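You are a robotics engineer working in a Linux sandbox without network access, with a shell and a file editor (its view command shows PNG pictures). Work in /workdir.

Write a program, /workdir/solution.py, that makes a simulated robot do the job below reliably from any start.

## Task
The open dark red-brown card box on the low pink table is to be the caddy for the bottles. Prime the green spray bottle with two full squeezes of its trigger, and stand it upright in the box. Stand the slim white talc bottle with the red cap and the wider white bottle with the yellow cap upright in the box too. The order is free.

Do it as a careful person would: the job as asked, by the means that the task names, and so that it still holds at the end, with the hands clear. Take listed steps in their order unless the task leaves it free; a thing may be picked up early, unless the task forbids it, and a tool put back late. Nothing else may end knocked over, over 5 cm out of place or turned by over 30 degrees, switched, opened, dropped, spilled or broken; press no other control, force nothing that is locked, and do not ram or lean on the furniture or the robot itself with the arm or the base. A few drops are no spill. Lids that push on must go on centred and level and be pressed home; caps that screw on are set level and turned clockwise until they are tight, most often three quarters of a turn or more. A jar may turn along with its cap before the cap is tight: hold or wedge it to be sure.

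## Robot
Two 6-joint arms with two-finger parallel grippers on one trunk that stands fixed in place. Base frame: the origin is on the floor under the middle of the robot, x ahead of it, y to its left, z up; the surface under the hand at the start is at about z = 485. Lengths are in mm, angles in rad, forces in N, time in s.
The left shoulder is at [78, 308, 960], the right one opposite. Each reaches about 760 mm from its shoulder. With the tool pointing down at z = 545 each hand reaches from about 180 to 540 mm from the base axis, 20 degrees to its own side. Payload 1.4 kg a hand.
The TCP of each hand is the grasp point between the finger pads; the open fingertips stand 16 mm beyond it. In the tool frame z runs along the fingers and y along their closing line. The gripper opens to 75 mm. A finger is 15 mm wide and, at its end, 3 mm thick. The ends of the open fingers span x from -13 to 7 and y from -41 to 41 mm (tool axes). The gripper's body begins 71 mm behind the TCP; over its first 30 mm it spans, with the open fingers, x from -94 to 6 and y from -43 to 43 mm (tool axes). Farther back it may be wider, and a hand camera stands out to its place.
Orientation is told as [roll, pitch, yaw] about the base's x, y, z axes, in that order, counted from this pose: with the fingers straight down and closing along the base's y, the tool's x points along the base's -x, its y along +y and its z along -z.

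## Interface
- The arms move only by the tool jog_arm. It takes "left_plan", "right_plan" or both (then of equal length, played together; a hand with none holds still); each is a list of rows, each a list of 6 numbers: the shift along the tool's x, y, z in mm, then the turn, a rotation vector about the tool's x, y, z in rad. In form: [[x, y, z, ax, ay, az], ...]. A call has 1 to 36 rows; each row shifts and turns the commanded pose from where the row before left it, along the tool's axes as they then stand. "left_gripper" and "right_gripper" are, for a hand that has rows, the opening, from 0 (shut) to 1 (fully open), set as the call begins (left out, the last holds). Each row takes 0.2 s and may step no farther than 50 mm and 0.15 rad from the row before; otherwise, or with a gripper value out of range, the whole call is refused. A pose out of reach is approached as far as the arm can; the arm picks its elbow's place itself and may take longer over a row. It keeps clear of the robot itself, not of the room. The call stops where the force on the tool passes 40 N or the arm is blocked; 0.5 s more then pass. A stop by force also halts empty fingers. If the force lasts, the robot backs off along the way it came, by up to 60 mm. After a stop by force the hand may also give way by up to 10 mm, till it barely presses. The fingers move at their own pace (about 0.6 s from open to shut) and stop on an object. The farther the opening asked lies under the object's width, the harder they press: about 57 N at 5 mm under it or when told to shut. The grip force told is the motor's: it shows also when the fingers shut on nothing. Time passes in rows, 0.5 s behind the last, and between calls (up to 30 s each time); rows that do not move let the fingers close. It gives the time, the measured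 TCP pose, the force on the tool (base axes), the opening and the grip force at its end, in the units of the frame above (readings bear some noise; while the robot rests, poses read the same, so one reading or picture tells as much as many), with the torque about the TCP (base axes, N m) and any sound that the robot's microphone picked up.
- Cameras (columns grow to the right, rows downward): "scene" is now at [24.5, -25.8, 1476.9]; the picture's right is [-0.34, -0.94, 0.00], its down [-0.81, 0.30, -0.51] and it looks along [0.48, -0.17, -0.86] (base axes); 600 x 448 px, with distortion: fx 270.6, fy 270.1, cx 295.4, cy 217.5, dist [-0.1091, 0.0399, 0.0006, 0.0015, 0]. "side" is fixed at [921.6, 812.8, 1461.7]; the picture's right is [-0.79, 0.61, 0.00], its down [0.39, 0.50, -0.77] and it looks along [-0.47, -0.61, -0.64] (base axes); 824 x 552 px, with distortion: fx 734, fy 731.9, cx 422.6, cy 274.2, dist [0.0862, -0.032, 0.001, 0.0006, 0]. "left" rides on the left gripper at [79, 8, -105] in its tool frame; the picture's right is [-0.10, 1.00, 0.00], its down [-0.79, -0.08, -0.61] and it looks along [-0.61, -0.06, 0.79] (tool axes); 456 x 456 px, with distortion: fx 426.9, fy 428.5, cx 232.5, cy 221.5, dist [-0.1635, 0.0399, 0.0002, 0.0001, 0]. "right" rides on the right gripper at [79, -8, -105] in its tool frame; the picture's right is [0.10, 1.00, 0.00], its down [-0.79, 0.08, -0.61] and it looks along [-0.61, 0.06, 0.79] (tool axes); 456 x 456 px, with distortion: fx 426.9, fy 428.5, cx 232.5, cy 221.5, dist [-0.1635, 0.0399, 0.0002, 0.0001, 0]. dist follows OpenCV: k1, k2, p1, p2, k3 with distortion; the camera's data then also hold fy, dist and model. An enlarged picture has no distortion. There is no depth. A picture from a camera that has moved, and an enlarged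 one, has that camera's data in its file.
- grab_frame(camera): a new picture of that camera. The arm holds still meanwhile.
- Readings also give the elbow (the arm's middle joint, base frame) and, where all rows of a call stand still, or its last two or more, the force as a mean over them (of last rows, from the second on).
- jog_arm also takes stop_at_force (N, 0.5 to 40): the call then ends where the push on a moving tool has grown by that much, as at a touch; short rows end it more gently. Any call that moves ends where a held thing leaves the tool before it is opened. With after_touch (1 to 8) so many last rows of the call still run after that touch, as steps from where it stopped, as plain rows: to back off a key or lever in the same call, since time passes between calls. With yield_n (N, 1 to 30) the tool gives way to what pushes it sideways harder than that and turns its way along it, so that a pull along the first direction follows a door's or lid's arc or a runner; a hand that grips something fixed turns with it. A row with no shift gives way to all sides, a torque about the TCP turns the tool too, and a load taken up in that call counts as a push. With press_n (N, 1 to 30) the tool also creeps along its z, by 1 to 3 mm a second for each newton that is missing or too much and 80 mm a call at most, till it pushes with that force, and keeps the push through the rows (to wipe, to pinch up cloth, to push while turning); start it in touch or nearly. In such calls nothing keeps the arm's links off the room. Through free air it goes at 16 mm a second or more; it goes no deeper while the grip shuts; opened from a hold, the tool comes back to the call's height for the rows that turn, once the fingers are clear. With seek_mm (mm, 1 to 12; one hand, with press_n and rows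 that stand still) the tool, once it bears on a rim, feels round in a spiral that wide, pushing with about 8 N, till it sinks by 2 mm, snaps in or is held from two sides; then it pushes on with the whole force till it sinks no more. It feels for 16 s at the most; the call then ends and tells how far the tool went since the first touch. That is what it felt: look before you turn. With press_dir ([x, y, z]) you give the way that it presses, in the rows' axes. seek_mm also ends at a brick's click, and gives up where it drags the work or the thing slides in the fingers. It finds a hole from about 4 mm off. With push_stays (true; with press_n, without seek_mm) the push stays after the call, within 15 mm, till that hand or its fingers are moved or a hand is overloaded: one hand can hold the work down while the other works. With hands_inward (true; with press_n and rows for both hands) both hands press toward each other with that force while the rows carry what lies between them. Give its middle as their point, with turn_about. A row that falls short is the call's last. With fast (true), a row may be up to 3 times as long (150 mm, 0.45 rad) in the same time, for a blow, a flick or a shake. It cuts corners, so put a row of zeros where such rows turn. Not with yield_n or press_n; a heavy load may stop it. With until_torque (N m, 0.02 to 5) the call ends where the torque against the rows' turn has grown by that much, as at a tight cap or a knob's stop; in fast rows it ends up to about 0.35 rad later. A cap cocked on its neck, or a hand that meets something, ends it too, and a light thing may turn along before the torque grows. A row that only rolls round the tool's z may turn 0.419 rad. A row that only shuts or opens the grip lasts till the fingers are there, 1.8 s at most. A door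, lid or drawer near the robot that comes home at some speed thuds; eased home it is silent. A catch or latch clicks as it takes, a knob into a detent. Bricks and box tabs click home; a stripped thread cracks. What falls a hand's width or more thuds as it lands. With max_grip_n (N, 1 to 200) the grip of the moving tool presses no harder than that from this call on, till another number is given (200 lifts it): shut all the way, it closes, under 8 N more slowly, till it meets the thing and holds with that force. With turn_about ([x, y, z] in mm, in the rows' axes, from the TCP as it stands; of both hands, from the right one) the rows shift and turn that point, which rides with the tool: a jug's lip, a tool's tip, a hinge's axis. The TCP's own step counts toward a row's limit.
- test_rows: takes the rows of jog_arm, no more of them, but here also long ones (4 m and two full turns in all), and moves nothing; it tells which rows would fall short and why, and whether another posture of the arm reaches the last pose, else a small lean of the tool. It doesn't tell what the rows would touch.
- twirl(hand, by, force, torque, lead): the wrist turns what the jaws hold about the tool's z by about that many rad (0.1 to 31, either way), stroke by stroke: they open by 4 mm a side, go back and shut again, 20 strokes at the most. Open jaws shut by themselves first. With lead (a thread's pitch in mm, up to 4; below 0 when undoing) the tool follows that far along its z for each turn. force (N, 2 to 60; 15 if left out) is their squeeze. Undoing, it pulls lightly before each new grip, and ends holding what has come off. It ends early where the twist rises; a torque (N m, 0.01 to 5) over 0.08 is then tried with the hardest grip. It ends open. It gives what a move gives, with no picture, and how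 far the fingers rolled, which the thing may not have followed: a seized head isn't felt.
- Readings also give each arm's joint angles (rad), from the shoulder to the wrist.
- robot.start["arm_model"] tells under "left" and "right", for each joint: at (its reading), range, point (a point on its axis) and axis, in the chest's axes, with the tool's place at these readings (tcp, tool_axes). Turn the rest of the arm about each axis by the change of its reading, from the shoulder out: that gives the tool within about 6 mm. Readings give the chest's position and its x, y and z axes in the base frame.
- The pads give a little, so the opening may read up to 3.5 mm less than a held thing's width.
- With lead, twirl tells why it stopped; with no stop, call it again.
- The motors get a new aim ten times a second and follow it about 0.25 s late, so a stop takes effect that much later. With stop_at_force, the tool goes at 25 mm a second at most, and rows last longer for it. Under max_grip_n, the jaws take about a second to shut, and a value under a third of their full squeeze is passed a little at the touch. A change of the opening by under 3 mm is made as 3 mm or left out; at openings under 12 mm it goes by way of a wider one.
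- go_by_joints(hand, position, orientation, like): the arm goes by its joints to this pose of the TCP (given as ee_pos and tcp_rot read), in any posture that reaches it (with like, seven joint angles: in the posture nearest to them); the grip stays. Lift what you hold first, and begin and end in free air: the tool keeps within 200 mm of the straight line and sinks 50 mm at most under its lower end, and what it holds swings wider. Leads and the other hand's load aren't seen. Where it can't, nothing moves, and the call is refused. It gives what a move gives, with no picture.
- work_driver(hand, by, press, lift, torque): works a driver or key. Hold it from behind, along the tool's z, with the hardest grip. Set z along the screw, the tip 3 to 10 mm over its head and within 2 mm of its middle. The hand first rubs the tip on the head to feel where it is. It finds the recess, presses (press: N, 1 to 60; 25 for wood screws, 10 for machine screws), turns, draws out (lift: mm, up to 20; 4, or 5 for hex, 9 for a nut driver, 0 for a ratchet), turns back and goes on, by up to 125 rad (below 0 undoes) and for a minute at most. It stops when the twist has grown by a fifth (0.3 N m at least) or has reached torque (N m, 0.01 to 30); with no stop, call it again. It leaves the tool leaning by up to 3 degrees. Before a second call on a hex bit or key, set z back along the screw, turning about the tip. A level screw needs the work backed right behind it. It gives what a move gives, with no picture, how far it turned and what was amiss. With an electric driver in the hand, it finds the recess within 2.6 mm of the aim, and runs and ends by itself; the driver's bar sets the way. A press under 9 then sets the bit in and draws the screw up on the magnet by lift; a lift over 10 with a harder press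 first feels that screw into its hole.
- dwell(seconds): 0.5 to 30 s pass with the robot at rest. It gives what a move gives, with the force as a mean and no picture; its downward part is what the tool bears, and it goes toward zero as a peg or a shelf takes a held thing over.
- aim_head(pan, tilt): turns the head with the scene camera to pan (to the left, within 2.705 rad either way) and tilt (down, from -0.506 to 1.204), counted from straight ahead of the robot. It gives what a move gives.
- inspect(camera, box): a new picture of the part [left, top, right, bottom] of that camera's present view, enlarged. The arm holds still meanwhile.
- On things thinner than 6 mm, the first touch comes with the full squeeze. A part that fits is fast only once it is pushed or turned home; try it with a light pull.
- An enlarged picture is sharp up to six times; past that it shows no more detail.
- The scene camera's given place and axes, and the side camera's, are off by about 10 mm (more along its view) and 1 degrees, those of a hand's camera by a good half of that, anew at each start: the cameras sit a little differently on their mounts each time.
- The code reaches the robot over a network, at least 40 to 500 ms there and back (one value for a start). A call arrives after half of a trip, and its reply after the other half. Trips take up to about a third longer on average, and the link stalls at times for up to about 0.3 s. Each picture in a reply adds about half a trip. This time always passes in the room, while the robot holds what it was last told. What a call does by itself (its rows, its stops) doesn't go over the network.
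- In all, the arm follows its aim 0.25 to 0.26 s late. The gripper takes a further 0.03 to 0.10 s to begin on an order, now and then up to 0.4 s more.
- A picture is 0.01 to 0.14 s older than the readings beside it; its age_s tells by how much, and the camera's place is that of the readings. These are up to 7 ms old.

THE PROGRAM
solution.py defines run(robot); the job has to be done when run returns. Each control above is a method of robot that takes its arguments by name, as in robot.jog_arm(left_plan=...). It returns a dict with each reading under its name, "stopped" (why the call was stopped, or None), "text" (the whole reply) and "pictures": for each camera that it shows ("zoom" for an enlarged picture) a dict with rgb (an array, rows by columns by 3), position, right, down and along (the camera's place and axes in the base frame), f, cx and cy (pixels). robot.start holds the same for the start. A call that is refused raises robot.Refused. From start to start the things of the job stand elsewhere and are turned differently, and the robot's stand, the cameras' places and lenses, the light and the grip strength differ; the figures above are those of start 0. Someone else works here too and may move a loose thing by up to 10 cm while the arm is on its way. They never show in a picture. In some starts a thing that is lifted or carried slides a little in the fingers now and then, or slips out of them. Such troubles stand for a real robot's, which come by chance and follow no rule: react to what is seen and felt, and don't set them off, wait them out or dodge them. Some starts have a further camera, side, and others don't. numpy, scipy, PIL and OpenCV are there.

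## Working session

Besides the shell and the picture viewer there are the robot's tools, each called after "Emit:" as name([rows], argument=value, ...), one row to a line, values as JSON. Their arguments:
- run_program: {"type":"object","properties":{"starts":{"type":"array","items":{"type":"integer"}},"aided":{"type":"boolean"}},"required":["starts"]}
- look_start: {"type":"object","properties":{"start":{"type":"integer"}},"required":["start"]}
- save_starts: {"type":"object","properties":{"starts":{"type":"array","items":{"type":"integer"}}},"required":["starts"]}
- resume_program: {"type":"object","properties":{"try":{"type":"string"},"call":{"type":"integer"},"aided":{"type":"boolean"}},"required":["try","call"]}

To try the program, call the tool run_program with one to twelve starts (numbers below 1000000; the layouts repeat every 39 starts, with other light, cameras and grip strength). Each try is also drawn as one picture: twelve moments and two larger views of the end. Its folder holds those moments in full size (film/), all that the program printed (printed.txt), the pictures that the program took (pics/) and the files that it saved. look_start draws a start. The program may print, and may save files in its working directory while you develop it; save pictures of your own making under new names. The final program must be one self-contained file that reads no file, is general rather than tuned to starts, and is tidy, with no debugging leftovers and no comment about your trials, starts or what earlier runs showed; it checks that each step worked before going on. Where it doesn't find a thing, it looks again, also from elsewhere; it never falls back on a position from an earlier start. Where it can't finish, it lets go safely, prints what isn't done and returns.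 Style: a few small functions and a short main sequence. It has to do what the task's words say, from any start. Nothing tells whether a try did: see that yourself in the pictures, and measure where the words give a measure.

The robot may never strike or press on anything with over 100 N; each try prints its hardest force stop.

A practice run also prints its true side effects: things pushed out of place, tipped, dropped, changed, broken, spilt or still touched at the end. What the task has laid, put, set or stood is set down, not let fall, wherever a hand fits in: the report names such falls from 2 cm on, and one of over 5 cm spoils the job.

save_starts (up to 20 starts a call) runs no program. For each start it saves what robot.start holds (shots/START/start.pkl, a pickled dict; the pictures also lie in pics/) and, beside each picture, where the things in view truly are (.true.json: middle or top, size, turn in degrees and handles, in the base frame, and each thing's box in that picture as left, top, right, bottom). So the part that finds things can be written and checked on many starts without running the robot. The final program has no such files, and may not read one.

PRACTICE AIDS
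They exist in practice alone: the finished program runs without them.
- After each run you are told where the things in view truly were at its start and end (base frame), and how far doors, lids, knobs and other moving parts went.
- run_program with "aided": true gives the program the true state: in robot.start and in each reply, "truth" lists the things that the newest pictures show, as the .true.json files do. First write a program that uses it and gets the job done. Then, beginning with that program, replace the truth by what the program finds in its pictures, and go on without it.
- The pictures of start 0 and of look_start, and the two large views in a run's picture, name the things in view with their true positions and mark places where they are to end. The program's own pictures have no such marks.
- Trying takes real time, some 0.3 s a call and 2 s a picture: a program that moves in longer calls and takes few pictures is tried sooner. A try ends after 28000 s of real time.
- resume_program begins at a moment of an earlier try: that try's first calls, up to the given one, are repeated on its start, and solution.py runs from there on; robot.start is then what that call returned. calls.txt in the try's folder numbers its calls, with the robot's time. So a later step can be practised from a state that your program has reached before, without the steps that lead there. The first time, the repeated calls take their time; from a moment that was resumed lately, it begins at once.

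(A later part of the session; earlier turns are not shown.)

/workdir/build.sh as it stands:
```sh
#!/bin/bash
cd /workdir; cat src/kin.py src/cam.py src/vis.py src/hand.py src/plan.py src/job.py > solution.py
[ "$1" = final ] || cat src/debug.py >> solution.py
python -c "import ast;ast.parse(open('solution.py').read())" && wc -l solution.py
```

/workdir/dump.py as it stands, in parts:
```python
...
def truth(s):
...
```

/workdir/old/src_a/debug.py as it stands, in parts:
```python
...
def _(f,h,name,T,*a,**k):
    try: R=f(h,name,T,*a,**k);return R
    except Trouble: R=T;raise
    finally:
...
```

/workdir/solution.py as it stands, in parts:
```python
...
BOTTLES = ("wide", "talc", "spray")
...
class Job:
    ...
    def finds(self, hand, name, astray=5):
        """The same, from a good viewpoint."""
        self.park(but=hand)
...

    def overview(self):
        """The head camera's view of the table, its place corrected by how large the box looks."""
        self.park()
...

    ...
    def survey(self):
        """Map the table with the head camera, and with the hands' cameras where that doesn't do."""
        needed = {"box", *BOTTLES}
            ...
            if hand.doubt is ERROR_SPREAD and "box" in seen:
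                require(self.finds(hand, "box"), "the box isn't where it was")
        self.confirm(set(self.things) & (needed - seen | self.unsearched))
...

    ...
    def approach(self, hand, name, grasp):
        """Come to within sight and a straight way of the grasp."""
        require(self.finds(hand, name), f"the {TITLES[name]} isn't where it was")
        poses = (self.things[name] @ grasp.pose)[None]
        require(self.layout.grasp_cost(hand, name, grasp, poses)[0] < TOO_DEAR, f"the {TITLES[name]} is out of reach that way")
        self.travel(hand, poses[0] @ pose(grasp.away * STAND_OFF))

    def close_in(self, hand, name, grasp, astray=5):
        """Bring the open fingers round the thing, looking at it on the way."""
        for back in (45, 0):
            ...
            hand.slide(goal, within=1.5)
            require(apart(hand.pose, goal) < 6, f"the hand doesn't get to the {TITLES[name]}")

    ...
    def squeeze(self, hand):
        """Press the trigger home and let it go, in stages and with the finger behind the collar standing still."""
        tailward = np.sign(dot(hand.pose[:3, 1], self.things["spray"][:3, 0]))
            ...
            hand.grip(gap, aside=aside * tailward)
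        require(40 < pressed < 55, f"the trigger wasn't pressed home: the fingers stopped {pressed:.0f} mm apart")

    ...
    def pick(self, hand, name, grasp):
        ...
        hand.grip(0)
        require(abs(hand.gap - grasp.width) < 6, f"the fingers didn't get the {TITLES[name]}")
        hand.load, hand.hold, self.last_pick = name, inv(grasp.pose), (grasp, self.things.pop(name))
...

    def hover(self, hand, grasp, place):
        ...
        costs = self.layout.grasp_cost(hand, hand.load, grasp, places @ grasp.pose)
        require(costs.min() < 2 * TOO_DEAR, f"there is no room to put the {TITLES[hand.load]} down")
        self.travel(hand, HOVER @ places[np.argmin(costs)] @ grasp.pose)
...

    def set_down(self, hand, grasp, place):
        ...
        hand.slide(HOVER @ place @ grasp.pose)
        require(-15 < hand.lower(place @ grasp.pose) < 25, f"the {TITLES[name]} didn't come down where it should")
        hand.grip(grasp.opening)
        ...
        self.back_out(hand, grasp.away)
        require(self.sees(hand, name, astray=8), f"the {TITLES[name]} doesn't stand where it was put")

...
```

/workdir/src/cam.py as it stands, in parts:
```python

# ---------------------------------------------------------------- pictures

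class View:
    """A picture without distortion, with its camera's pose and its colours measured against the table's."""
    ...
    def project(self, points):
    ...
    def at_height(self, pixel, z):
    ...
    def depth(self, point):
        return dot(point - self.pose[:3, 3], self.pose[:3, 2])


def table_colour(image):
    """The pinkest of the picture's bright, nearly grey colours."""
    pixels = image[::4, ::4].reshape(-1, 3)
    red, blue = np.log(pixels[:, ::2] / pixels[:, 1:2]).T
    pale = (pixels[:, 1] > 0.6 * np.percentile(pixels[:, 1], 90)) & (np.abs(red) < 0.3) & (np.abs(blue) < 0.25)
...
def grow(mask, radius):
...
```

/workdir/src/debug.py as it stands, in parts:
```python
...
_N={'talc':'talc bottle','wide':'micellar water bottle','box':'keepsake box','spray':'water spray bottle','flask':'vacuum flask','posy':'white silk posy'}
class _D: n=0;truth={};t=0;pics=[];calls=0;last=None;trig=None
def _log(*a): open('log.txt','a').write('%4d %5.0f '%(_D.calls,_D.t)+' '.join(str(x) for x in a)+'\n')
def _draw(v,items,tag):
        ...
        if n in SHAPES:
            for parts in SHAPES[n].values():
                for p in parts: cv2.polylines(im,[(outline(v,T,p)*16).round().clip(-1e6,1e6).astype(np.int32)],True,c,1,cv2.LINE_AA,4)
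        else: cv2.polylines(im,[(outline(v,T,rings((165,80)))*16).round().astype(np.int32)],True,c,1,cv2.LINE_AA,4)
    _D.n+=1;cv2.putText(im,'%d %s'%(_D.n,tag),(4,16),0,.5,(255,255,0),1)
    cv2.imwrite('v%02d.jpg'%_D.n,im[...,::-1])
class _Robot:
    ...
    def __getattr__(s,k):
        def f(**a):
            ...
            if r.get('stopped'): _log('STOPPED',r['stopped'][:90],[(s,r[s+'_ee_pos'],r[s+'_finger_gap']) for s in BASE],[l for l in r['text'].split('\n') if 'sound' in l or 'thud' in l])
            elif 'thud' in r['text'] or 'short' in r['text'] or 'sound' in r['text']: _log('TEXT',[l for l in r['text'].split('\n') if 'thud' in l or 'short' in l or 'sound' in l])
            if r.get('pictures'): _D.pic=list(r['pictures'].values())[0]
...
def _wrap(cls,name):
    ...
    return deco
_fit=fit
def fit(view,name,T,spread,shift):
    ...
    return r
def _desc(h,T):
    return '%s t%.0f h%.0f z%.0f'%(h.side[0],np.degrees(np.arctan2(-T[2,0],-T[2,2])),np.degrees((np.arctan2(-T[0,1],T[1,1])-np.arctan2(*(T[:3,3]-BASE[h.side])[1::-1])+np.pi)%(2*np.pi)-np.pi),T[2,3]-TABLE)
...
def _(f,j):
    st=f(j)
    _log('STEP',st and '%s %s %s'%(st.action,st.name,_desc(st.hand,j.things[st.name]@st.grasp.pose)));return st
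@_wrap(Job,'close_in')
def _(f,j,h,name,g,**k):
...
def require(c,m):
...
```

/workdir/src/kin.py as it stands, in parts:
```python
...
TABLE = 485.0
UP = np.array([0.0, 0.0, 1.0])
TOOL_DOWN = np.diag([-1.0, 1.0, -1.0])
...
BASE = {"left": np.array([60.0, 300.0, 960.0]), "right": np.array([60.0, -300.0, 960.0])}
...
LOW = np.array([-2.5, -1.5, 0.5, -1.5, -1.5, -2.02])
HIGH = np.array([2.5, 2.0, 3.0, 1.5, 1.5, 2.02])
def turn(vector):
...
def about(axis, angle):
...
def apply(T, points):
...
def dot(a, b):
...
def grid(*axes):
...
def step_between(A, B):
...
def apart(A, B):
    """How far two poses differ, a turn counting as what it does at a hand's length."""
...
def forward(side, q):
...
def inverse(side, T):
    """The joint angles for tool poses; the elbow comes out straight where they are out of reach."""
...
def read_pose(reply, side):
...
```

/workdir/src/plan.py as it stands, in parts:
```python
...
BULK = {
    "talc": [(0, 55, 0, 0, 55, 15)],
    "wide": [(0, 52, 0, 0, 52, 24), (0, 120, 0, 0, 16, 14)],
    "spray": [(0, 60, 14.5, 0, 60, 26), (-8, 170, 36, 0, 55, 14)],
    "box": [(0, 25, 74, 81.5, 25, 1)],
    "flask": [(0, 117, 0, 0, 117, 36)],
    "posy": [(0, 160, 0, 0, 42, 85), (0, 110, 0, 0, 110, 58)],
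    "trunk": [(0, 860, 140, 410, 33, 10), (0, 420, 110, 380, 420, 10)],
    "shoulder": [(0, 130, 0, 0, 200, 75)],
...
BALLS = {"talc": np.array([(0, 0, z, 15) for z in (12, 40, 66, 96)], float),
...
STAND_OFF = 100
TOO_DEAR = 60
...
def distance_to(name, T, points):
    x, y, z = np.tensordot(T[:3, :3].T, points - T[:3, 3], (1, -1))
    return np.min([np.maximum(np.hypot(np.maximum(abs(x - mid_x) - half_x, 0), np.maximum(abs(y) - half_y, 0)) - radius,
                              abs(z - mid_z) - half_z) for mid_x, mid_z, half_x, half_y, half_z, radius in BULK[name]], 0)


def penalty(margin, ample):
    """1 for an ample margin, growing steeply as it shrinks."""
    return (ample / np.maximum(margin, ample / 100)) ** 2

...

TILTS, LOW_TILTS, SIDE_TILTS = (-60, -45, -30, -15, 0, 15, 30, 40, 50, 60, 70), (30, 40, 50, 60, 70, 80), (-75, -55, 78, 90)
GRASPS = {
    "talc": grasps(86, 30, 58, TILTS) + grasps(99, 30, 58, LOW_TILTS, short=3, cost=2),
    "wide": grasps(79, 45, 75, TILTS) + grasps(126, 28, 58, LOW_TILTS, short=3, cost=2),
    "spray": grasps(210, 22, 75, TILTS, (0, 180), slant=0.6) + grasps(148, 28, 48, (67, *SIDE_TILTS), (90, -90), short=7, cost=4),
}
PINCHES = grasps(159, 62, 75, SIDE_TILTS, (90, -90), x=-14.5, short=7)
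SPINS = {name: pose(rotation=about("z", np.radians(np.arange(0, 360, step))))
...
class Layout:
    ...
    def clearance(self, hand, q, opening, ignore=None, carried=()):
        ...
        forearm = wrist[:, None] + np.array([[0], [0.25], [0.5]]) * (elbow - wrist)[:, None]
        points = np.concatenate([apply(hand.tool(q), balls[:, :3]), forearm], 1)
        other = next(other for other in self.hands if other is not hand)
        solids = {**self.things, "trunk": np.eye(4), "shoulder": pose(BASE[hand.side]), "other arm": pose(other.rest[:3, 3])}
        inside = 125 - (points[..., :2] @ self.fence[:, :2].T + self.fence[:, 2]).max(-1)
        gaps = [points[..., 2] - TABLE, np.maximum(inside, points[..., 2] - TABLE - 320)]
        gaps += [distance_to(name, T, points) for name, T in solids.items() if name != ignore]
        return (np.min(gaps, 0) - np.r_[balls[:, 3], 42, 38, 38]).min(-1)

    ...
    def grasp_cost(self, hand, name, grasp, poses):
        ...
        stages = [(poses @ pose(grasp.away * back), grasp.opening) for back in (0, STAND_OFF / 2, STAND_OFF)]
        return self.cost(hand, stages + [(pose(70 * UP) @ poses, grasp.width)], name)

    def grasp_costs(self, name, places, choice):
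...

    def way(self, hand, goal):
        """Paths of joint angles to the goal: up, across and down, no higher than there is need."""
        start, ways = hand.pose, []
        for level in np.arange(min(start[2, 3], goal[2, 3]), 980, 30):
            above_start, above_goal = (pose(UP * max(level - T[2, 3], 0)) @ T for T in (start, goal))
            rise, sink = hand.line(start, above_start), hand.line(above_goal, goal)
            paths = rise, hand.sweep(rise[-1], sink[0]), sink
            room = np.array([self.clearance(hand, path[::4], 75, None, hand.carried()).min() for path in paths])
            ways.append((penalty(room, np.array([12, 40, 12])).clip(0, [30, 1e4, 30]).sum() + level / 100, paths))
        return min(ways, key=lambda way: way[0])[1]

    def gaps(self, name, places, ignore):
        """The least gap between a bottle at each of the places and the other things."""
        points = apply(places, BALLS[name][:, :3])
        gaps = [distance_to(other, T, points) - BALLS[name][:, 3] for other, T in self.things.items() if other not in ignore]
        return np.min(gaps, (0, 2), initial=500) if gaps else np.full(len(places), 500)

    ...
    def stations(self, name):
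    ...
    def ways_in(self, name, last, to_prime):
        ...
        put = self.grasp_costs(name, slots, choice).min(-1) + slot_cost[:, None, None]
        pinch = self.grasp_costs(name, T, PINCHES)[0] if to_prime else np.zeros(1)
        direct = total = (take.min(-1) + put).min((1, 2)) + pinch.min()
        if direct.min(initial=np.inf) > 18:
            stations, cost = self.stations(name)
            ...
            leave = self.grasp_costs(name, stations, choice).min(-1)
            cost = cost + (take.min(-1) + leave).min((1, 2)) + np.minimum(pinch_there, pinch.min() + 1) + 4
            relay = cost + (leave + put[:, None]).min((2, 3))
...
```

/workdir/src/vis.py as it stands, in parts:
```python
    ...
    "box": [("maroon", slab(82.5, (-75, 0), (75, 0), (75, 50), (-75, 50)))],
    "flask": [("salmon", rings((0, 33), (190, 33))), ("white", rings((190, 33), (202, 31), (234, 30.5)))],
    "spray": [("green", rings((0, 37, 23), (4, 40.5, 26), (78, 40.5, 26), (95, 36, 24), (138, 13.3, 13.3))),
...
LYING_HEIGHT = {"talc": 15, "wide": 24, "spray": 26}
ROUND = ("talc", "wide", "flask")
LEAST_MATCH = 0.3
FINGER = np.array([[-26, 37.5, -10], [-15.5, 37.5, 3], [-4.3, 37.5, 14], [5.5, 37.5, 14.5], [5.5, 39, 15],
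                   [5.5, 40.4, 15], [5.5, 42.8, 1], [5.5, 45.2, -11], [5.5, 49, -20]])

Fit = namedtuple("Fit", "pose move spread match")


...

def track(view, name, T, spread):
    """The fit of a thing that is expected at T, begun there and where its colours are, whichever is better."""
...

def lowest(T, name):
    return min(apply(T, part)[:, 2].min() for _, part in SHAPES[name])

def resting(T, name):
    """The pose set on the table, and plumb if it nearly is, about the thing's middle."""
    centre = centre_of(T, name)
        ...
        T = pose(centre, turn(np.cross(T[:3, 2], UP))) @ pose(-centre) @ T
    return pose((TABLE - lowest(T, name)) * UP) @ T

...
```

```bash
cd /workdir && cp -r src old/src_c && python - <<'EOF'
import re
s=open('src/vis.py').read()
a=s.index('def track(view');b=s.index('def lowest(T')
s=s[:a]+'''def looseness(name, T, astray):
    """The covariance of the pose of a thing that may be this far astray on the table."""
    lean = 0.003 if name == "box" else 0.02 if upright(T) else 0.1
    return np.diag([astray, astray, 1.5 if upright(T) else 4, lean, lean, min(astray / 100, 0.2)]) ** 2


def merit(found, spread):
    return found.match - found.move @ inv(spread) @ found.move / 200


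def track(view, name, T, spread):
    """The fit of a thing that is expected at T, begun there and where its colours are, whichever is better."""
    shifts = np.zeros(3), align(view, name, T, 4 * np.sqrt(spread[:3, :3].diagonal().max()))
    return max((fit(view, name, T, spread, shift) for shift in shifts), key=lambda found: merit(found, spread))


def in_work_area(point):
    return 40 < point[0] < 800 and abs(point[1]) < 540


def stances(name):
    """The ways in which the thing can stand, then those of lying and of leaning, with its foot over the origin."""
    yaws = np.radians(np.arange(0, 360, 15))
    yield pose(TABLE * UP, about("z", yaws[:1 if name in ROUND else 12 if name == "box" else None]))
    for leans in ([90], [70, 45]) if name in BOTTLES else ():
        yaw, lean = grid(yaws, np.radians(leans if name in ROUND else np.r_[leans, np.negative(leans)]))
        yield pose(np.outer(TABLE + LYING_HEIGHT[name] * abs(np.sin(lean)), UP), about("z", yaw) @ about("x", lean))


def detect(view, name, choice):
    """The best fit of the thing in one of these stances anywhere in the view, as far off as its size says, or None."""
    colour, part = SHAPES[name][0]
    count, labels = cv2.connectedComponents(grow(view.masks[colour], 3))
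    seeds = []
    for pixels in (np.argwhere((labels == label) & (view.masks[colour] > 0))[:, ::-1] for label in range(1, count)):
        for stance in choice if len(pixels) > 20 else ():
            middle = apply(stance, part).mean(0)
            T = pose(view.at_height(pixels.mean(0), middle[2]) - middle) @ stance
            area = cv2.contourArea(view.project(outline(view, apply(T, part))).astype(np.float32))
            if in_work_area(T[:3, 3]) and 0.12 * area < len(pixels) < 2 * area:
                ray, spread = (T[:3, 3] - view.pose[:3, 3]) * 0.02, looseness(name, T, 30)
                spread[:3, :3] += np.outer(ray, ray)
                shift = align(view, name, T, 30)
                seeds.append((fit(view, name, T, spread, shift, [(3,)]).match, T, spread, shift))
    fits = [fit(view, name, *seed[1:]) for seed in sorted(seeds, key=lambda seed: -seed[0])[:6]]
    return max((found for found in fits if found.match > CLEAR_MATCH and stands_out(view, name, found.pose)),
               key=lambda found: found.match, default=None)


def stands_out(view, name, T):
    """Whether enough of the thing is in view, with the table or the box round it rather than more of its colour."""
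    inside = (paint(view, name, T) > 0).astype(np.uint8)
    border = (grow(inside, 10) > grow(inside, 3)) & (view.hidden == 0)
    hull = view.project(outline(view, apply(T, np.vstack([part for _, part in SHAPES[name]]))))
    return ((inside > view.hidden).sum() > 0.4 * cv2.contourArea(hull.astype(np.float32)) and border.any()
            and (view.masks["pale"] | view.masks["maroon"])[border].mean() > 0.3
            and view.masks[SHAPES[name][0][0]][border].mean() < 0.15)


def spot(view, name):
    """Poses on the table that the thing may have by this view: standing, lying and leaning."""
    for choice in stances(name):
        if found := detect(view, name, choice):
            centre = centre_of(found.pose, name)
            level = view.at_height(view.project(centre), centre[2] - lowest(found.pose, name) + TABLE)
            yield resting(pose(level - centre) @ found.pose, name, TABLE)


'''+s[b:]
s=s.replace('''def resting(T, name):
    """The pose set on the table, and plumb if it nearly is, about the thing's middle."""''','''def resting(T, name, floor):
    """The pose set on a floor, and plumb if it nearly is, about the thing's middle."""''').replace('pose((TABLE - lowest(T, name)) * UP) @ T','pose((floor - lowest(T, name)) * UP) @ T')
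s=s.replace('LEAST_MATCH = 0.3\n','LEAST_MATCH, CLEAR_MATCH = 0.3, 0.44\n').replace('ROUND = ("talc", "wide", "flask")','BOTTLES, ROUND = ("wide", "talc", "spray"), ("talc", "wide", "flask")')
s=s.replace('''rings((0, 33), (190, 33))), ("white", rings((190, 33), (202, 31), (234, 30.5)))''','''rings((0, 31), (185, 32))), ("white", rings((185, 32), (202, 30), (230, 30), (234, 27)))''')
s=s.replace('''[5.5, 45.2, -11], [5.5, 49, -20]])
''','''[5.5, 45.2, -11], [5.5, 49, -20]])
JAW = np.vstack([FINGER, [[-80, 37.5, -71], [5.5, 37.5, -71], [5.5, 62, -71]]])
PALM, PLATE = slab(60, (-94, -71), (6, -71), (-94, -90), (6, -90)), slab(410, (-100, 893), (150, 893))
''')
open('src/vis.py','w').write(s)
EOF
cat > src/hand.py <<'EOF'


# ---------------------------------------------------------------- one hand

ERROR_SPREAD = np.diag([0.015, 0.015, 0.02, 0.045, 0.045, 0.045, 15, 15, 5]) ** 2
ERROR_DRIFT = np.diag([0.002, 0.003, 0.004, 0.008, 0.008, 0.008, 1.5, 1.5, 1.5]) ** 2
BRISK, SLOW = 40, 14


class Hand:
    """One arm with its gripper and camera. Its error is six joint offsets and a shift, learnt from the pictures."""

    def __init__(self, robot, side):
        self.robot, self.side = robot, side
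        self.reading, self.gap = read_pose(robot.start, side), robot.start[side + "_finger_gap"]
        self.error, self.doubt = np.zeros(9), ERROR_SPREAD
        self.camera = inv(self.reading) @ View(robot.start["pictures"][side]).pose
        self.finger_maps, self.mount = 0, np.eye(4)
        self.load = self.hold = None
        self.mishaps = []
        self.rest = pose([330, 1.4 * BASE[side][1], 920], TOOL_DOWN)

    def joints(self, T):
        return inverse(self.side, pose(-self.error[6:]) @ T) - self.error[:6]

    def tool(self, q, change=0):
        error = self.error + change
        return pose(error[6:]) @ forward(self.side, q + error[:6])

    @property
    def q(self):
        return inverse(self.side, self.reading)

    @property
    def pose(self):
        return self.tool(self.q)

    def jog(self, rows, **options):
        for first in range(0, len(rows), 36):
            reply = self.robot.jog_arm(**{self.side + "_plan": np.array(rows)[first:first + 36].tolist()}, **options)
            self.reading, self.gap = read_pose(reply, self.side), reply[self.side + "_finger_gap"]
            require(not reply["stopped"], f"the {self.side} arm was stopped: {reply['stopped']}")

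    def grip(self, gap, force=200, aside=0):
        """Set the fingers' gap, while the hand moves aside along their closing line."""
        rows = [[0, aside / 2, 0, 0, 0, 0]] * 2 + [[0] * 6] * (5 if gap == 0 else 2)
        self.jog(rows, max_grip_n=force, **{self.side + "_gripper": gap / 75})

    def line(self, A, B):
        """Joint angles along the straight way between two poses, as far as the joints go."""
        share = np.linspace(0, 1, 150)[:, None] * step_between(A, B)
        return self.joints(A @ pose(share[:, :3], turn(share[:, 3:]))).clip(LOW, HIGH)

    def sweep(self, first, last):
        """Joint angles on an easy arc between two postures, with a held bottle kept from swinging over."""
        path = np.linspace(first, last, 150)
        if self.load is None:
            return path
        poses = self.tool(path)
        axis = (poses @ self.hold)[:, :3, 2]
        wanted = np.linspace(axis[0], axis[-1], 150)
        poses[:, :3, :3] = turn(np.cross(axis, wanted / norm(wanted, axis=1, keepdims=True))) @ poses[:, :3, :3]
        return self.joints(poses).clip(LOW, HIGH)

    def carried(self):
        """The balls that cover the held bottle, in the tool's frame."""
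        return np.c_[apply(self.hold, BALLS[self.load][:, :3]), BALLS[self.load][:, 3]] if self.load else ()

    def follow(self, path, pace):
        """Run along a path of joint angles, easing in and out, at up to pace mm a row."""
        poses = forward(self.side, np.vstack([self.q, path]))
        steps = step_between(poses[:-1], poses[1:])
        effort = np.r_[0, np.maximum(norm(steps[:, :3], axis=1), 330 * norm(steps[:, 3:], axis=1)).cumsum()] / pace
        eased = effort[-1] * (1 - np.cos(np.linspace(0, np.pi, int(1.6 * effort[-1]) + 2))) / 2
        poses = forward(self.side, np.stack([np.interp(eased, effort, q) for q in np.vstack([self.q, path]).T], 1))
        self.jog(step_between(poses[:-1], poses[1:]))

    def slide(self, goal, within=2.0):
        """Go straight to the goal, then make up for what the soft joints fall short of it."""
        goal = self.tool(self.joints(goal).clip(LOW, HIGH))
        for _ in range(4):
            if apart(self.pose, goal) < within:
                break
            self.follow(self.line(self.pose, goal), SLOW)

    def lower(self, goal):
        """Sink in steps toward the goal until the hand follows no more, and give how far above the goal that was."""
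        short = 0.0
        for count in range(40):
            height = self.pose[2, 3] - goal[2, 3]
            step = 10 if height > 22 else 4
            self.follow(self.line(self.pose, pose(UP * (height - step)) @ goal), SLOW)
            sunk = height - (self.pose[2, 3] - goal[2, 3])
            short = short + step - sunk if count and sunk < 0.6 * step else 0
            if short > 1.3 * step or height - sunk < -25:
                break
        return self.pose[2, 3] - goal[2, 3]

    def view(self):
        """A picture from the hand's camera, whose seat is checked against the open fingertips in it."""
        view = View(self.robot.grab_frame(camera=self.side)["pictures"][self.side])
        self.reading, view.pose = view.pose @ inv(self.camera), self.camera
        if self.gap > 73:
            self.finger_maps = self.finger_maps + finger_edges(view)
            self.mount = mount_correction(view, self.finger_maps)
        view.pose = self.mount @ self.camera
        jaw = JAW - [0, (75 - self.gap) / 2, 0]
        view.hide(jaw, jaw * [1, -1, 1], PALM)
        view.pose = self.pose @ view.pose
        return view

    def check_hold(self, view):
        """See whether the held bottle has slid or swung between the pads, and blank it out of the view."""
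        axes = np.kron(np.eye(2), self.pose[:3, :3])
        spread = axes @ np.diag([7, 1.5, 7, 0.02, 0.1, 0.03]) ** 2 @ axes.T
        found = track(view, self.load, self.pose @ self.hold, spread)
        if found.match > CLEAR_MATCH:
            self.hold = inv(self.pose) @ found.pose
        view.hide(*(apply(self.pose @ self.hold, part) for _, part in SHAPES[self.load]))

    def sight(self, name, T, astray):
        """Look for a thing that should be near T. Learn the arm's error from it and give its pose, or None."""
        view, centre, before = self.view(), centre_of(T, name), self.pose
        if self.load:
            self.check_hold(view)
        carried = inv(before) @ pose(centre)
        effect = np.stack([step_between(self.tool(self.q, change) @ carried, pose(centre)) / 1e-4
                           for change in 1e-4 * np.eye(9)], 1)
        doubt = self.doubt + ERROR_DRIFT
        spread = effect @ doubt @ effect.T + looseness(name, T, astray)
        found = track(view, name, T, spread)
        if found.match < LEAST_MATCH or found.move @ inv(spread) @ found.move > 30:
            return None
        gain = doubt @ effect.T @ inv(spread)
        self.error, self.doubt = self.error + gain @ found.move, doubt - gain @ (spread - found.spread) @ gain.T
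        return resting(self.pose @ inv(before) @ found.pose, name, lowest(T, name))
EOF
python - <<'EOF'
s=open('/workdir/src/cam.py').read()
s=s.replace('''        return dot(point - self.pose[:3, 3], self.pose[:3, 2])
''','''        return dot(point - self.pose[:3, 3], self.pose[:3, 2])

    def hide(self, *parts):
        """Leave out of account what lies behind these convex parts."""
        for corners in parts:
            self.hidden |= grow(fill(np.zeros_like(self.hidden), self, corners), 7)
''')
open('/workdir/src/cam.py','w').write(s)
EOF
python - <<'EOF'
s=open('/workdir/src/plan.py').read()
def rep(a,b):
    global s
    assert s.count(a)==1,a
    s=s.replace(a,b)
rep('''"trunk": [(0, 860, 140, 410, 33, 10), (0, 420, 110, 380, 420, 10)],''','''"trunk": [(0, 860, 140, 410, 53, 30), (0, 420, 110, 380, 420, 10)],''')
rep('''    x, y, z = np.tensordot(T[:3, :3].T, points - T[:3, 3], (1, -1))
    return np.min([np.maximum(np.hypot(np.maximum(abs(x - mid_x) - half_x, 0), np.maximum(abs(y) - half_y, 0)) - radius,
                              abs(z - mid_z) - half_z) for mid_x, mid_z, half_x, half_y, half_z, radius in BULK[name]], 0)
''','''    x, y, z = np.tensordot(T[:3, :3].T, points - T[:3, 3], (1, -1))
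    distances = []
    for mid_x, mid_z, half_x, half_y, half_z, radius in BULK[name]:
        ahead, aside = abs(x - mid_x) - half_x, abs(y) - half_y
        across = np.hypot(ahead.clip(0), aside.clip(0)) + np.maximum(ahead, aside).clip(None, 0)
        distances.append(np.maximum((abs(across) if name == "box" else across) - radius, abs(z - mid_z) - half_z))
    return np.min(distances, 0)
''')
rep('''"box": [(0, 25, 74, 81.5, 25, 1)],''','''"box": [(0, 25, 73.5, 81, 25, 1.5)],''')
rep('''TILTS, LOW_TILTS, SIDE_TILTS = (-60, -45, -30, -15, 0, 15, 30, 40, 50, 60, 70), (30, 40, 50, 60, 70, 80), (-75, -55, 78, 90)''',
'''TILTS, LOW_TILTS = (-60, -45, -30, -15, 0, 15, 30, 40, 50, 60, 70), (30, 40, 50, 60, 70, 80)''')
rep('''grasps(99, 30, 58, LOW_TILTS, short=3, cost=2),''','''grasps(99, 30, 58, LOW_TILTS, short=3, cost=2)
    + grasps(80, 30, 50, (-65, 55, 65, 75), short=7, cost=2),''')
rep('''(67, *SIDE_TILTS), (90, -90), short=7, cost=4),''','''(-85, -75, -55, 67, 78, 90), (90, -90), short=7, cost=4),''')
rep('''PINCHES = grasps(159, 62, 75, SIDE_TILTS, (90, -90), x=-14.5, short=7)''','''PINCHES = [grasp for height, tilt, cost in ((159, -85, 0), (159, -75, 0), (155, -63, 8), (155, 78, 1), (159, 90, 0))
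           for grasp in grasps(height, 62, 75, [tilt], (90, -90), x=-14.5, short=7, cost=cost)]''')
rep('''        points = np.concatenate([apply(hand.tool(q), balls[:, :3]), forearm], 1)
        other = next(other for other in self.hands if other is not hand)
        solids = {**self.things, "trunk": np.eye(4), "shoulder": pose(BASE[hand.side]), "other arm": pose(other.rest[:3, 3])}
''','''        points, as_read = (np.concatenate([apply(T, balls[:, :3]), forearm], 1) for T in (hand.tool(q), forward(hand.side, q)))
        other = next(other for other in self.hands if other is not hand)
        body = {"trunk": np.eye(4), "shoulder": pose(BASE[hand.side]), "other arm": pose(other.rest[:3, 3])}
''')
rep('''        gaps += [distance_to(name, T, points) for name, T in solids.items() if name != ignore]
''','''        gaps += [distance_to(name, T, points) for name, T in self.things.items() if name != ignore]
        gaps += [distance_to(name, T, as_read) for name, T in body.items()]
''')
rep('''        return self.cost(hand, stages + [(pose(70 * UP) @ poses, grasp.width)], name)
''','''        tried = sum(norm((poses - T) * [100, 100, 100, 1], axis=(-2, -1)) < 70 for T in hand.mishaps)
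        return self.cost(hand, stages + [(pose(70 * UP) @ poses, grasp.width)], name) + 5 * tried
''')
a=s.index('    def way(self');b=s.index('    def gaps(self')
s=s[:a]+'''    def way(self, hand, goal):
        """Paths of joint angles to the goal: up and out from the trunk, across and down, no farther than there is need."""
        start, ways = hand.pose, []
        for level, least_x in zip(*grid(np.arange(min(start[2, 3], goal[2, 3]), 1000, 30), (0, 330, 420))):
            above_start, above_goal = (pose(np.maximum(T[:3, 3], [least_x, -np.inf, level]), T[:3, :3]) for T in (start, goal))
            rise, sink = hand.line(start, above_start), hand.line(above_goal, goal)
            paths = rise, hand.sweep(rise[-1], sink[0]), sink
            q = np.vstack(paths)[::5]
            steps = norm(np.diff(q, axis=0) * [400, 400, 300, 200, 200, 60], axis=1)
            room = self.clearance(hand, q[1:], hand.gap, None, hand.carried())
            ways.append(((steps + (steps / 20) ** 2) @ (1 + 40 * np.exp(-room / 10)), room.min(), room[[0, -1]].min(), paths))
        _, least_room, room_at_ends, paths = min(ways, key=lambda way: way[0])
        require(least_room > min(room_at_ends, 5) - 10, f"the {hand.side} hand has no free way")
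        return paths

'''+s[b:]
rep('''        pinch = self.grasp_costs(name, T, PINCHES)[0] if to_prime else np.zeros(1)
''','''        pinch = self.grasp_costs(name, T, PINCHES)[0] + TOO_DEAR * (not upright(T[0])) if to_prime else np.zeros(1)
''')
rep('''if direct.min(initial=np.inf) > 18:''','''if direct.min(initial=np.inf) > 24:''')
rep('''pinch.min() + 1) + 4''','''pinch.min() + 1) + 10''')
open('/workdir/src/plan.py','w').write(s)
EOF
cat > src/job.py <<'EOF'


# ---------------------------------------------------------------- the job

SQUEEZES, ROUNDS = 2, 16
UNDER_THE_TRUNK = [(220, -200), (190, -300), (240, 40)]
ELSEWHERE = [(380, -320), (300, 250), (500, -100), (550, 250)]
HOVER = pose(75 * UP)


class Job:
    """What is known of the table and what has been done so far, with the steps that do the rest."""

    def __init__(self, robot):
        self.robot, self.hands = robot, [Hand(robot, side) for side in BASE]
        self.things, self.spots, self.head_error = {}, [], None
        self.squeezes, self.stowed, self.upset = 0, set(), set()
        self.unsearched, self.last_pick = {"flask"}, None

    @property
    def layout(self):
        return Layout(self.hands, self.things, self.spots)

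    def travel(self, hand, goal):
        for path in self.layout.way(hand, goal):
            if np.ptp(path, axis=0).max() > 0.01:
                hand.follow(path, BRISK)
                require(apart(hand.pose, hand.tool(path[-1])) < 45, f"the {hand.side} hand doesn't get where it should")
                hand.slide(hand.tool(path[-1]), within=6)

    def park(self, but=None):
        for hand in self.hands:
            if hand is not but and apart(hand.pose, hand.rest) > 50:
                self.travel(hand, hand.rest)

    def face(self, point, hand=None, lowest=0):
        """Bring a hand, the nearer one unless told, to a good viewpoint on the point; give that hand."""
        hand = hand or self.hands[int(point[1] < 100)]
        self.park(but=hand)
        self.travel(hand, self.layout.viewpoint(hand, np.asarray(point, float), lowest))
        return hand

    def sees(self, hand, name, astray=5):
        """Whether the hand's camera finds the thing about where it should be; if so, its pose is updated."""
        T = hand.sight(name, self.things[name], astray)
        if T is not None:
            self.things[name] = T
        return T is not None

    def finds(self, hand, name):
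        """The same, from a good viewpoint."""
        return self.sees(self.face(centre_of(self.things[name], name), hand), name)

    def overview(self):
        """The head camera's view of the table, its place corrected by how large the box looks."""
        self.park()
        self.robot.aim_head(pan=0, tilt=1.15)
        camera = self.robot.start["pictures"]["scene"]
        middle, half = np.array([camera["cx"], camera["cy"]]), camera["f"] * np.array([0.66, 0.49])
        box = np.r_[np.maximum(middle - half, 0), np.minimum(middle + half, camera["rgb"].shape[1::-1])]
        view = View(self.robot.inspect(camera="scene", box=box.astype(int).tolist())["pictures"]["zoom"])
        view.hide(PLATE)
        if self.head_error is None and (found := detect(view, "box", next(stances("box")))):
            self.head_error = (TABLE - found.pose[2, 3]) / view.pose[2, 2]
        view.pose = view.pose @ pose([0, 0, self.head_error or 0])
        return view

    def note(self, name, T):
        if name not in self.things or norm(self.things[name][:2, 3] - T[:2, 3]) > 12 or name not in ROUND and apart(self.things[name], T) > 12:
            self.things[name] = T
            self.spots.append(T[:2, 3])

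    def pin_down(self, name, view):
        """Settle where and how a thing stands from this view and a second, near one; forget it if it isn't there."""
        guesses = [*spot(view, name), *([self.things[name]] if name in self.things else [])]
        if not guesses:
            return
        self.things[name] = guesses[0]
        hand = self.face(np.mean([centre_of(T, name) for T in guesses], 0))
        views = view, hand.view()
        self.things[name] = max(guesses + list(spot(views[1], name)), key=lambda T: sum(
            merit(track(view, name, T, looseness(name, T, 8)), looseness(name, T, 8)) for view in views))
        if self.sees(hand, name, astray=20):
            self.spots.append(self.things[name][:2, 3])
            self.upset.discard(name)
        else:
            del self.things[name]

    def survey(self):
        """Map the table with the head camera, and with the hands' cameras where that doesn't do."""
        view, needed = self.overview(), {"box", *BOTTLES}
        seen = {name: next(spot(view, name), None) for name in SHAPES} | {"posy": detect_posy(view)}
        for name, T in seen.items():
            if T is not None and upright(T) and name not in self.upset:
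                self.note(name, T)
        for hand in self.hands:
            if hand.doubt is ERROR_SPREAD and seen["box"] is not None:
                require(self.finds(hand, "box"), "the box isn't where it was")
        for name in sorted(needed):
            if seen[name] is None or not upright(seen[name]) or name in self.upset:
                self.pin_down(name, view)
        for points, sought in ((UNDER_THE_TRUNK, needed | self.unsearched), (ELSEWHERE, needed)):
            for x, y in points:
                if missing := sought - set(self.things):
                    view = self.face([x, y, TABLE + 100], lowest=TABLE + 350).view()
                    for name in sorted(missing):
                        self.pin_down(name, view)
        self.unsearched = set()

    def left_over(self):
        """The bottles that haven't been set down in the box, or don't stand there any more."""
        return [name for name in BOTTLES if name not in self.stowed or not {name, "box"} <= set(self.things) or not upright(self.things[name])
                or np.any(np.abs((inv(self.things["box"]) @ self.things[name])[:2, 3]) > BOX_INSIDE)]

    def next_step(self):
        names = [name for name in self.left_over() if {name, "box"} <= set(self.things)]
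        return self.layout.plan(names, self.squeezes < SQUEEZES)[1]

    def approach(self, hand, name, grasp):
        """Come to within sight and a straight way of the grasp."""
        require(self.finds(hand, name), f"the {TITLES[name]} isn't where it was")
        poses = (self.things[name] @ grasp.pose)[None]
        require(self.layout.grasp_cost(hand, name, grasp, poses)[0] < 2 * TOO_DEAR, f"the {TITLES[name]} is out of reach that way")
        self.travel(hand, poses[0] @ pose(grasp.away * STAND_OFF))

    def close_in(self, hand, name, grasp, astray=5):
        """Bring the open fingers round the thing, looking at it on the way."""
        for back in (45, 0):
            require(self.sees(hand, name, astray), f"the {TITLES[name]} isn't where it was")
            if back:
                hand.grip(grasp.opening)
            goal = self.things[name] @ grasp.pose @ pose(grasp.away * back)
            hand.slide(goal, within=1.5)
            require(apart(hand.pose, goal) < 6, f"the hand doesn't get to the {TITLES[name]}")

    def back_out(self, hand, away):
        hand.slide(hand.pose @ pose(away * STAND_OFF), within=8)
        hand.grip(75)

    def squeeze(self, hand):
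        """Press the trigger home and let it go, in stages and with the finger behind the collar standing still."""
        tailward = np.sign(dot(hand.pose[:3, 1], self.things["spray"][:3, 0]))
        for gap, aside in ((63, 0), (56, 3), (50, 3), (0, 0)):
            hand.grip(gap, force=30, aside=aside * tailward)
        pressed = hand.gap
        for gap, aside in ((55, -3), (62, -3), (75, 0)):
            hand.grip(gap, aside=aside * tailward)
        require(40 < pressed < 55, f"the trigger wasn't pressed home: the fingers stopped {pressed:.0f} mm apart")

    def prime(self, step):
        self.approach(step.hand, "spray", step.grasp)
        while self.squeezes < SQUEEZES:
            self.close_in(step.hand, "spray", step.grasp, astray=10 if self.squeezes else 5)
            self.squeeze(step.hand)
            self.squeezes += 1
            self.back_out(step.hand, step.grasp.away)

    def pick(self, hand, name, grasp):
        self.approach(hand, name, grasp)
        self.close_in(hand, name, grasp)
        hand.grip(0)
        require(abs(hand.gap - grasp.width) < 6, f"the fingers didn't get the {TITLES[name]}")
        hand.load, hand.hold, self.last_pick = name, inv(grasp.pose), grasp
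        self.stowed.discard(name)
        del self.things[name]
        hand.slide(HOVER @ hand.pose, within=8)

    def hover(self, hand, places):
        """Carry the bottle to above the one of these places that suits the arm best, and give that place."""
        places = (places[:, None] @ SPINS[hand.load]).reshape(-1, 4, 4)
        costs = self.layout.grasp_cost(hand, hand.load, self.last_pick, places @ inv(hand.hold))
        require(costs.min(initial=np.inf) < 2 * TOO_DEAR, f"there is no room to put the {TITLES[hand.load]} down")
        self.travel(hand, HOVER @ places[np.argmin(costs)] @ inv(hand.hold))
        return places[np.argmin(costs)]

    def set_down(self, hand, place, leeway=30):
        name, goal = hand.load, place @ inv(hand.hold)
        hand.slide(HOVER @ goal, within=3)
        require(-20 < hand.lower(goal) < leeway, f"the {TITLES[name]} didn't come down where it should")
        hand.grip(self.last_pick.opening)
        hand.load, self.things[name] = None, place
        self.back_out(hand, self.last_pick.away)
        require(self.sees(hand, name, astray=8), f"the {TITLES[name]} doesn't stand where it was put")

    def shift(self, step):
        self.pick(step.hand, step.name, step.grasp)
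        place = self.hover(step.hand, step.place[None])
        step.hand.check_hold(step.hand.view())
        self.set_down(step.hand, place)

    def stow(self, step):
        hand = step.hand
        self.pick(hand, step.name, step.grasp)
        slot = inv(self.things["box"]) @ self.hover(hand, self.things["box"] @ step.place[None])
        if not self.sees(hand, "box"):
            require(self.finds(hand, "box"), "the box isn't where it was")
            slot = inv(self.things["box"]) @ self.hover(hand, self.things["box"] @ step.place[None])
        self.set_down(hand, self.things["box"] @ slot)
        self.stowed.add(step.name)

    def do(self, step):
        """Carry a step out. After a failure the bottle is looked at closely, and that grasp is less liked."""
        tried = self.things[step.name] @ step.grasp.pose
        try:
            getattr(self, step.action)(step)
        except (Trouble, self.robot.Refused):
            step.hand.mishaps.append(tried)
            step.hand.doubt = ERROR_SPREAD
            self.upset.add(step.name)
            raise

    def let_go(self):
        """Stand a held bottle on the table, and draw the hands away from the things."""
        for hand in self.hands:
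            if hand.load and hand.gap > 12:
                hand.slide(pose(40 * UP) @ hand.pose, within=8)
                hand.check_hold(hand.view())
                self.set_down(hand, self.hover(hand, self.layout.stations(hand.load)[0]), leeway=80)
            hand.load = None
            if hand.gap < 73 or hand.pose[2, 3] < TABLE + 260:
                hand.grip(min(hand.gap + 25, 75))
                self.back_out(hand, -UP)

    def report(self):
        if self.squeezes < SQUEEZES:
            print(f"Not done: the spray bottle has had {self.squeezes} of its {SQUEEZES} squeezes.")
        for name in self.left_over():
            print(f"Not done: the {TITLES[name]} hasn't been stood in the box.")


def attempt(robot, action):
    """Whether the action ran through; what went wrong is printed."""
    try:
        action()
    except (Trouble, robot.Refused) as trouble:
        print("Trouble:", trouble)
        return False
    return True


def run(robot):
    job = Job(robot)
    for _ in range(ROUNDS):
        if attempt(robot, job.let_go) and attempt(robot, job.survey):
            step = job.next_step()
            if step is None:
                break
            attempt(robot, lambda: job.do(step))
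    if attempt(robot, job.let_go):
        attempt(robot, job.park)
    job.report()
EOF
python - <<'EOF'
s=open('/workdir/src/debug.py').read()
def rep(a,b):
    global s
    assert s.count(a)==1,a
    s=s.replace(a,b)
rep('''            for parts in SHAPES[n].values():
                for p in parts: cv2.polylines(im,[(outline(v,T,p)*16).round().clip(-1e6,1e6).astype(np.int32)],True,c,1,cv2.LINE_AA,4)
        else: cv2.polylines(im,[(outline(v,T,rings((165,80)))*16).round().astype(np.int32)],True,c,1,cv2.LINE_AA,4)
''','''            for p in v.project(rim(v,n,T)[0]): cv2.circle(im,tuple(p.round().astype(int).tolist()),1 if c[0]==0 else 0,c,-1)
        else: cv2.polylines(im,[(v.project(outline(v,apply(T,rings((165,80)))))*16).round().astype(np.int32)],True,c,1,cv2.LINE_AA,4)
''')
a=s.index('_fit=fit');b=s.index('def _desc')
s=s[:a]+'''_track=track
def track(view,name,T,spread):
    out=_track(view,name,T,spread);_D.fit=(view,name,T,spread,out);return out
def _err(n,T):
    t=_D.truth.get(_N[n])
    if not t: return '' if upright(T) else 'LEAN %.0f'%np.degrees(np.arccos(T[2,2]))
    c=apply(T,np.array([[-8.3*(n=='spray'),0,{'spray':112,'talc':55,'wide':68}.get(n,0)]]))[0,:2]
    return 'err %s'%(c-t['centre'][:2])+(' yaw %.0f'%((np.degrees(np.arctan2(T[1,0],T[0,0]))-t['yaw']+90)%180-90) if n in('box','spray') else '')+('' if upright(T) else ' LEAN %.0f'%np.degrees(np.arccos(T[2,2])))
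@_wrap(Hand,'check_hold')
def _(f,h,view):
    H=h.hold;hid=view.hidden.copy();f(h,view);v,n,T0,S,F=_D.fit;hid,view.hidden=view.hidden,hid
    _draw(v,[(n,T0,(255,0,255)),(n,F.pose,(0,255,255))],'hold q%.2f'%F.match)
    pickle.dump((_D.pic,v.pose,n,T0,S,h.gap,h.load,v.hidden),open('s%02d.pkl'%_D.n,'wb'));view.hidden=hid
    d=step_between(inv(H),inv(F.pose)@h.pose)
    _log(' hold',_D.n,n,'q %.2f m %.1f'%(F.match,F.move@inv(S)@F.move),d[:3],np.degrees(d[3:]),'gap',h.gap)
@_wrap(Hand,'sight')
def _(f,h,name,T,*a,**k):
    R=f(h,name,T,*a,**k)
    v,n,T0,S,(T1,x,c,q)=_D.fit
    _draw(v,[(name,T0,(255,0,255)),(name,T1,(0,255,255))],'%s %s q%.2f'%(h.side,name,q))
    pickle.dump((_D.pic,v.pose,name,T0,S,h.gap,h.load,v.hidden),open('s%02d.pkl'%_D.n,'wb'))
    _log(' sight',_D.n,h.side[0],name,'UNSEEN' if R is None else '','q %.2f m %.1f s %.1f'%(q,x@inv(S)@x,np.sqrt(np.linalg.eigvalsh(c[:2,:2]).max())),x[:3],np.degrees(x[3:]),'E',np.degrees(h.error[:6]),h.error[6:],_err(name,T if R is None else R))
    return R
@_wrap(Job,'overview')
def _(f,j):
    v=f(j);_D.over=(v,_D.pic,dict(_D.truth));return v
@_wrap(Job,'pin_down')
def _(f,j,name,view):
    pic=_D.over[1] if view is _D.over[0] else _D.pic;n=_D.n
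    f(j,name,view)
    if _D.n>n:
        _draw(view,[(name,T,(0,255,255)) for T in spot(view,name)],'first '+name);pickle.dump((pic,view.pose,dict(_D.truth),view.hidden),open('n%02d.pkl'%_D.n,'wb'))
    _log('pin',_D.n,name,name in j.things and (j.things[name][:2,3].round(),_err(name,j.things[name])))
@_wrap(Job,'survey')
def _(f,j):
    f(j);view,pic,truth=_D.over
    _draw(view,[(n,T,(0,255,255)) for n,T in j.things.items()],'map')
    pickle.dump((pic,view.pose,truth,view.hidden),open('n%02d.pkl'%_D.n,'wb'))
    _log('map',_D.n,*['|%s %s %s'%(n,T[:2,3].round(),_err(n,T)) for n,T in j.things.items()])
'''+s[b:]
rep('''    st=f(j)
    _log('STEP',''','''    t=time.process_time();st=f(j)
    _log('STEP %.0fs'%(time.process_time()-t),''')
rep('''_log('TEXT',[l for''','''_log('TEXT',[l[:200] for''')
open('/workdir/src/debug.py','w').write(s)
EOF
./build.sh; export OMP_NUM_THREADS=1; (python t_plan.py "range(0,39,2)" > /tmp/p0.txt & python t_plan.py "range(1,39,2)" > /tmp/p1.txt; wait); sort -n /tmp/p0.txt /tmp/p1.txt
```

```text
1168 solution.py
 0 |19 stow w r t-0 h-34 z79 |13 stow t r t15 h72 z85 |8 prime s r t78 h38 z152 |4 stow s r t15 h-52 z209 3s
 1 |40 stow w l t40 h-57 z76 |33 stow t r t40 h51 z83 |27 shift s l t-15 h53 z211 |16 prime s r t78 h42 z152 |12 stow s r t67 h41 z146 10s
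 2 |32 stow w r t30 h27 z76 |26 stow t l t50 h-38 z82 |19 shift s l t-15 h-42 z211 |7 prime s r t78 h44 z152 |4 stow s r t15 h-48 z209 5s
 3 |30 stow w r t15 h-38 z78 |25 stow t l t50 h-47 z82 |18 shift s l t-0 h43 z210 |7 prime s r t78 h47 z152 |4 stow s r t15 h-45 z209 5s
 4 |22 stow w l t-0 h-56 z79 |17 stow t l t50 h-44 z82 |9 prime s l t-75 h-124 z166 |5 stow s l t-30 h-37 z212 3s
 5 |36 stow w r t30 h-27 z76 |30 stow t r t30 h-42 z84 |24 shift s r t40 h-12 z207 |11 prime s r t78 h-37 z152 |3 stow s r t40 h52 z207 10s
 6 |41 stow w r t30 h-76 z76 |35 prime s r t-63 h107 z163 |21 shift t l t40 h-57 z83 |10 stow t r t30 h-29 z84 |2 stow s r t40 h18 z207 12s
 7 |27 stow w r t30 h-20 z76 |21 stow t r t40 h-15 z83 |16 prime s l t78 h50 z152 |13 stow s l t67 h49 z146 3s
 8 |34 stow w r t50 h-29 z75 |27 stow t l t60 h-21 z82 |17 prime s l t78 h54 z152 |14 stow s r t67 h-2 z146 2s
 9 |40 stow w r t30 h86 z76 |34 stow t r t-30 h-30 z88 |27 shift s r t-0 h13 z210 |10 prime s l t78 h-36 z152 |7 stow s r t-0 h-29 z210 19s
10 |27 stow w l t40 h9 z76 |21 stow t l t40 h20 z83 |14 prime s l t78 h30 z152 |12 stow s l t67 h29 z146 3s
11 |38 stow w l t40 h-38 z76 |32 stow t l t60 h-27 z82 |25 shift s r t30 h42 z208 |13 prime s r t78 h-65 z152 |5 stow s r t40 h27 z207 10s
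12 |41 stow w r t40 h-21 z76 |35 stow t r t50 h-26 z82 |27 shift s l t67 h13 z146 |6 prime s l t78 h-48 z152 |4 stow s r t30 h-29 z208 10s
13 |33 stow w r t30 h42 z76 |27 stow t l t50 h-70 z82 |17 shift s l t30 h45 z208 |7 prime s r t78 h51 z152 |3 stow s r t40 h-41 z207 5s
14 |33 stow w r t40 h-5 z76 |27 stow t r t40 h-67 z83 |21 shift s l t15 h65 z209 |8 prime s r t78 h55 z152 |3 stow s r t15 h-37 z209 4s
15 |38 stow w l t30 h-15 z76 |32 stow t r t30 h-49 z84 |27 shift s l t-0 h68 z210 |14 prime s r t78 h39 z152 |12 stow s r t67 h38 z146 12s
16 |38 stow w r t30 h71 z76 |32 stow t l t60 h-33 z82 |23 shift s r t-0 h-59 z210 |8 prime s l t78 h-36 z152 |5 stow s r t-0 h-24 z210 8s
17 |39 stow w r t40 h-45 z76 |32 stow t r t60 h-69 z96 |15 prime s r t78 h-13 z152 |12 stow s r t67 h-11 z146 5s
18 |39 stow w l t40 h-56 z76 |31 stow t r t40 h22 z83 |26 shift s l t-0 h-43 z210 |9 prime s l t78 h61 z152 |4 stow s l t50 h-29 z206 8s
19 |39 stow w r t30 h-7 z76 |33 stow t r t40 h-77 z98 |18 shift s r t15 h71 z209 |7 prime s r t78 h-61 z152 |4 stow s r t40 h29 z207 11s
20 |44 stow w l t40 h-60 z76 |38 stow t l t60 h-27 z82 |27 shift s l t-55 h-76 z156 |5 prime s r t78 h25 z152 |2 stow s l t-15 h4 z211 58s
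21 |40 stow w r t30 h-67 z76 |33 stow t l t40 h-40 z83 |28 shift s l t-0 h-33 z210 |15 prime s l t78 h-40 z152 |6 stow s r t-15 h-35 z211 21s
22 |53 stow w r t60 h-25 z123 |38 stow t l t50 h-9 z82 |32 shift s l t40 h45 z207 |19 prime s l t78 h37 z152 |6 stow s l t60 h-53 z206 22s
23 |29 stow w r t-0 h10 z79 |24 stow t r t15 h95 z85 |18 prime s l t-75 h-110 z166 |13 stow s r t67 h-3 z146 3s
24 |30 stow w r t30 h-42 z76 |25 stow t r t30 h25 z84 |19 shift s l t15 h-12 z209 |7 prime s l t78 h-48 z152 |5 stow s r t40 h-32 z207 5s
25 |34 stow w l t50 h-17 z75 |28 stow t l t60 h-52 z82 |20 shift s l t30 h45 z208 |7 prime s l t78 h-55 z152 |3 stow s r t50 h-34 z206 4s
26 |34 stow w l t50 h-28 z75 |28 stow t l t50 h-37 z82 |21 shift s l t15 h76 z209 |10 prime s l t78 h56 z152 |7 stow s l t60 h-34 z206 7s
27 |34 stow w r t50 h34 z75 |27 stow t l t40 h-44 z83 |21 shift s r t40 h50 z207 |9 prime s l t78 h-51 z152 |4 stow s l t40 h41 z207 5s
28 |29 stow w l t40 h-25 z76 |23 stow t l t60 h-36 z82 |15 prime s l t78 h61 z152 |12 stow s l t67 h62 z146 3s
29 |46 stow w l t40 h60 z76 |39 stow t l t40 h-57 z83 |34 shift s l t67 h13 z146 |11 prime s l t-75 h113 z166 |7 stow s r t-15 h-75 z211 45s
30 |41 stow w r t30 h-25 z76 |36 stow t r t15 h39 z85 |29 shift s r t67 h14 z146 |7 prime s r t78 h-37 z152 |3 stow s r t40 h55 z207 12s
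31 |43 stow t r t-45 h47 z90 |33 stow w r t40 h82 z76 |26 shift s l t67 h15 z146 |6 prime s r t78 h-32 z152 |4 stow s r t50 h58 z206 46s
32 |46 stow w r t50 h18 z75 |39 stow t r t-30 h-61 z88 |27 shift s l t67 h22 z146 |7 prime s l t78 h33 z152 |4 stow s r t40 h57 z207 34s
33 |32 stow w r t-0 h6 z79 |26 stow t l t50 h-48 z82 |20 shift s r t-15 h-112 z211 |7 prime s l t78 h-63 z152 |3 stow s r t-15 h-63 z211 10s
34 |39 stow w r t30 h-10 z76 |33 stow t r t15 h-80 z85 |26 shift s l t67 h21 z146 |6 prime s r t78 h-60 z152 |4 stow s r t40 h30 z207 10s
35 |30 stow w r t15 h-45 z78 |24 stow t r t30 h-76 z84 |18 shift s r t40 h-24 z207 |6 prime s r t78 h-63 z152 |3 stow s r t30 h29 z208 4s
36 |41 stow w l t30 h-15 z76 |36 stow t l t60 h-71 z82 |28 shift s r t-15 h44 z211 |15 prime s l t78 h-58 z152 |13 stow s l t67 h-59 z146 11s
37 |59 shift t l t15 h-43 z85 |48 stow t r t50 h-27 z82 |42 stow w r t40 h-15 z125 |30 shift s l t30 h3 z208 |17 prime s l t78 h-53 z152 |9 stow s r t40 h-31 z207 49s
38 |18 stow w r t30 h-61 z76 |12 stow t r t30 h-31 z84 |6 prime s r t78 h41 z152 |3 stow s r t50 h-49 z206 3s
```

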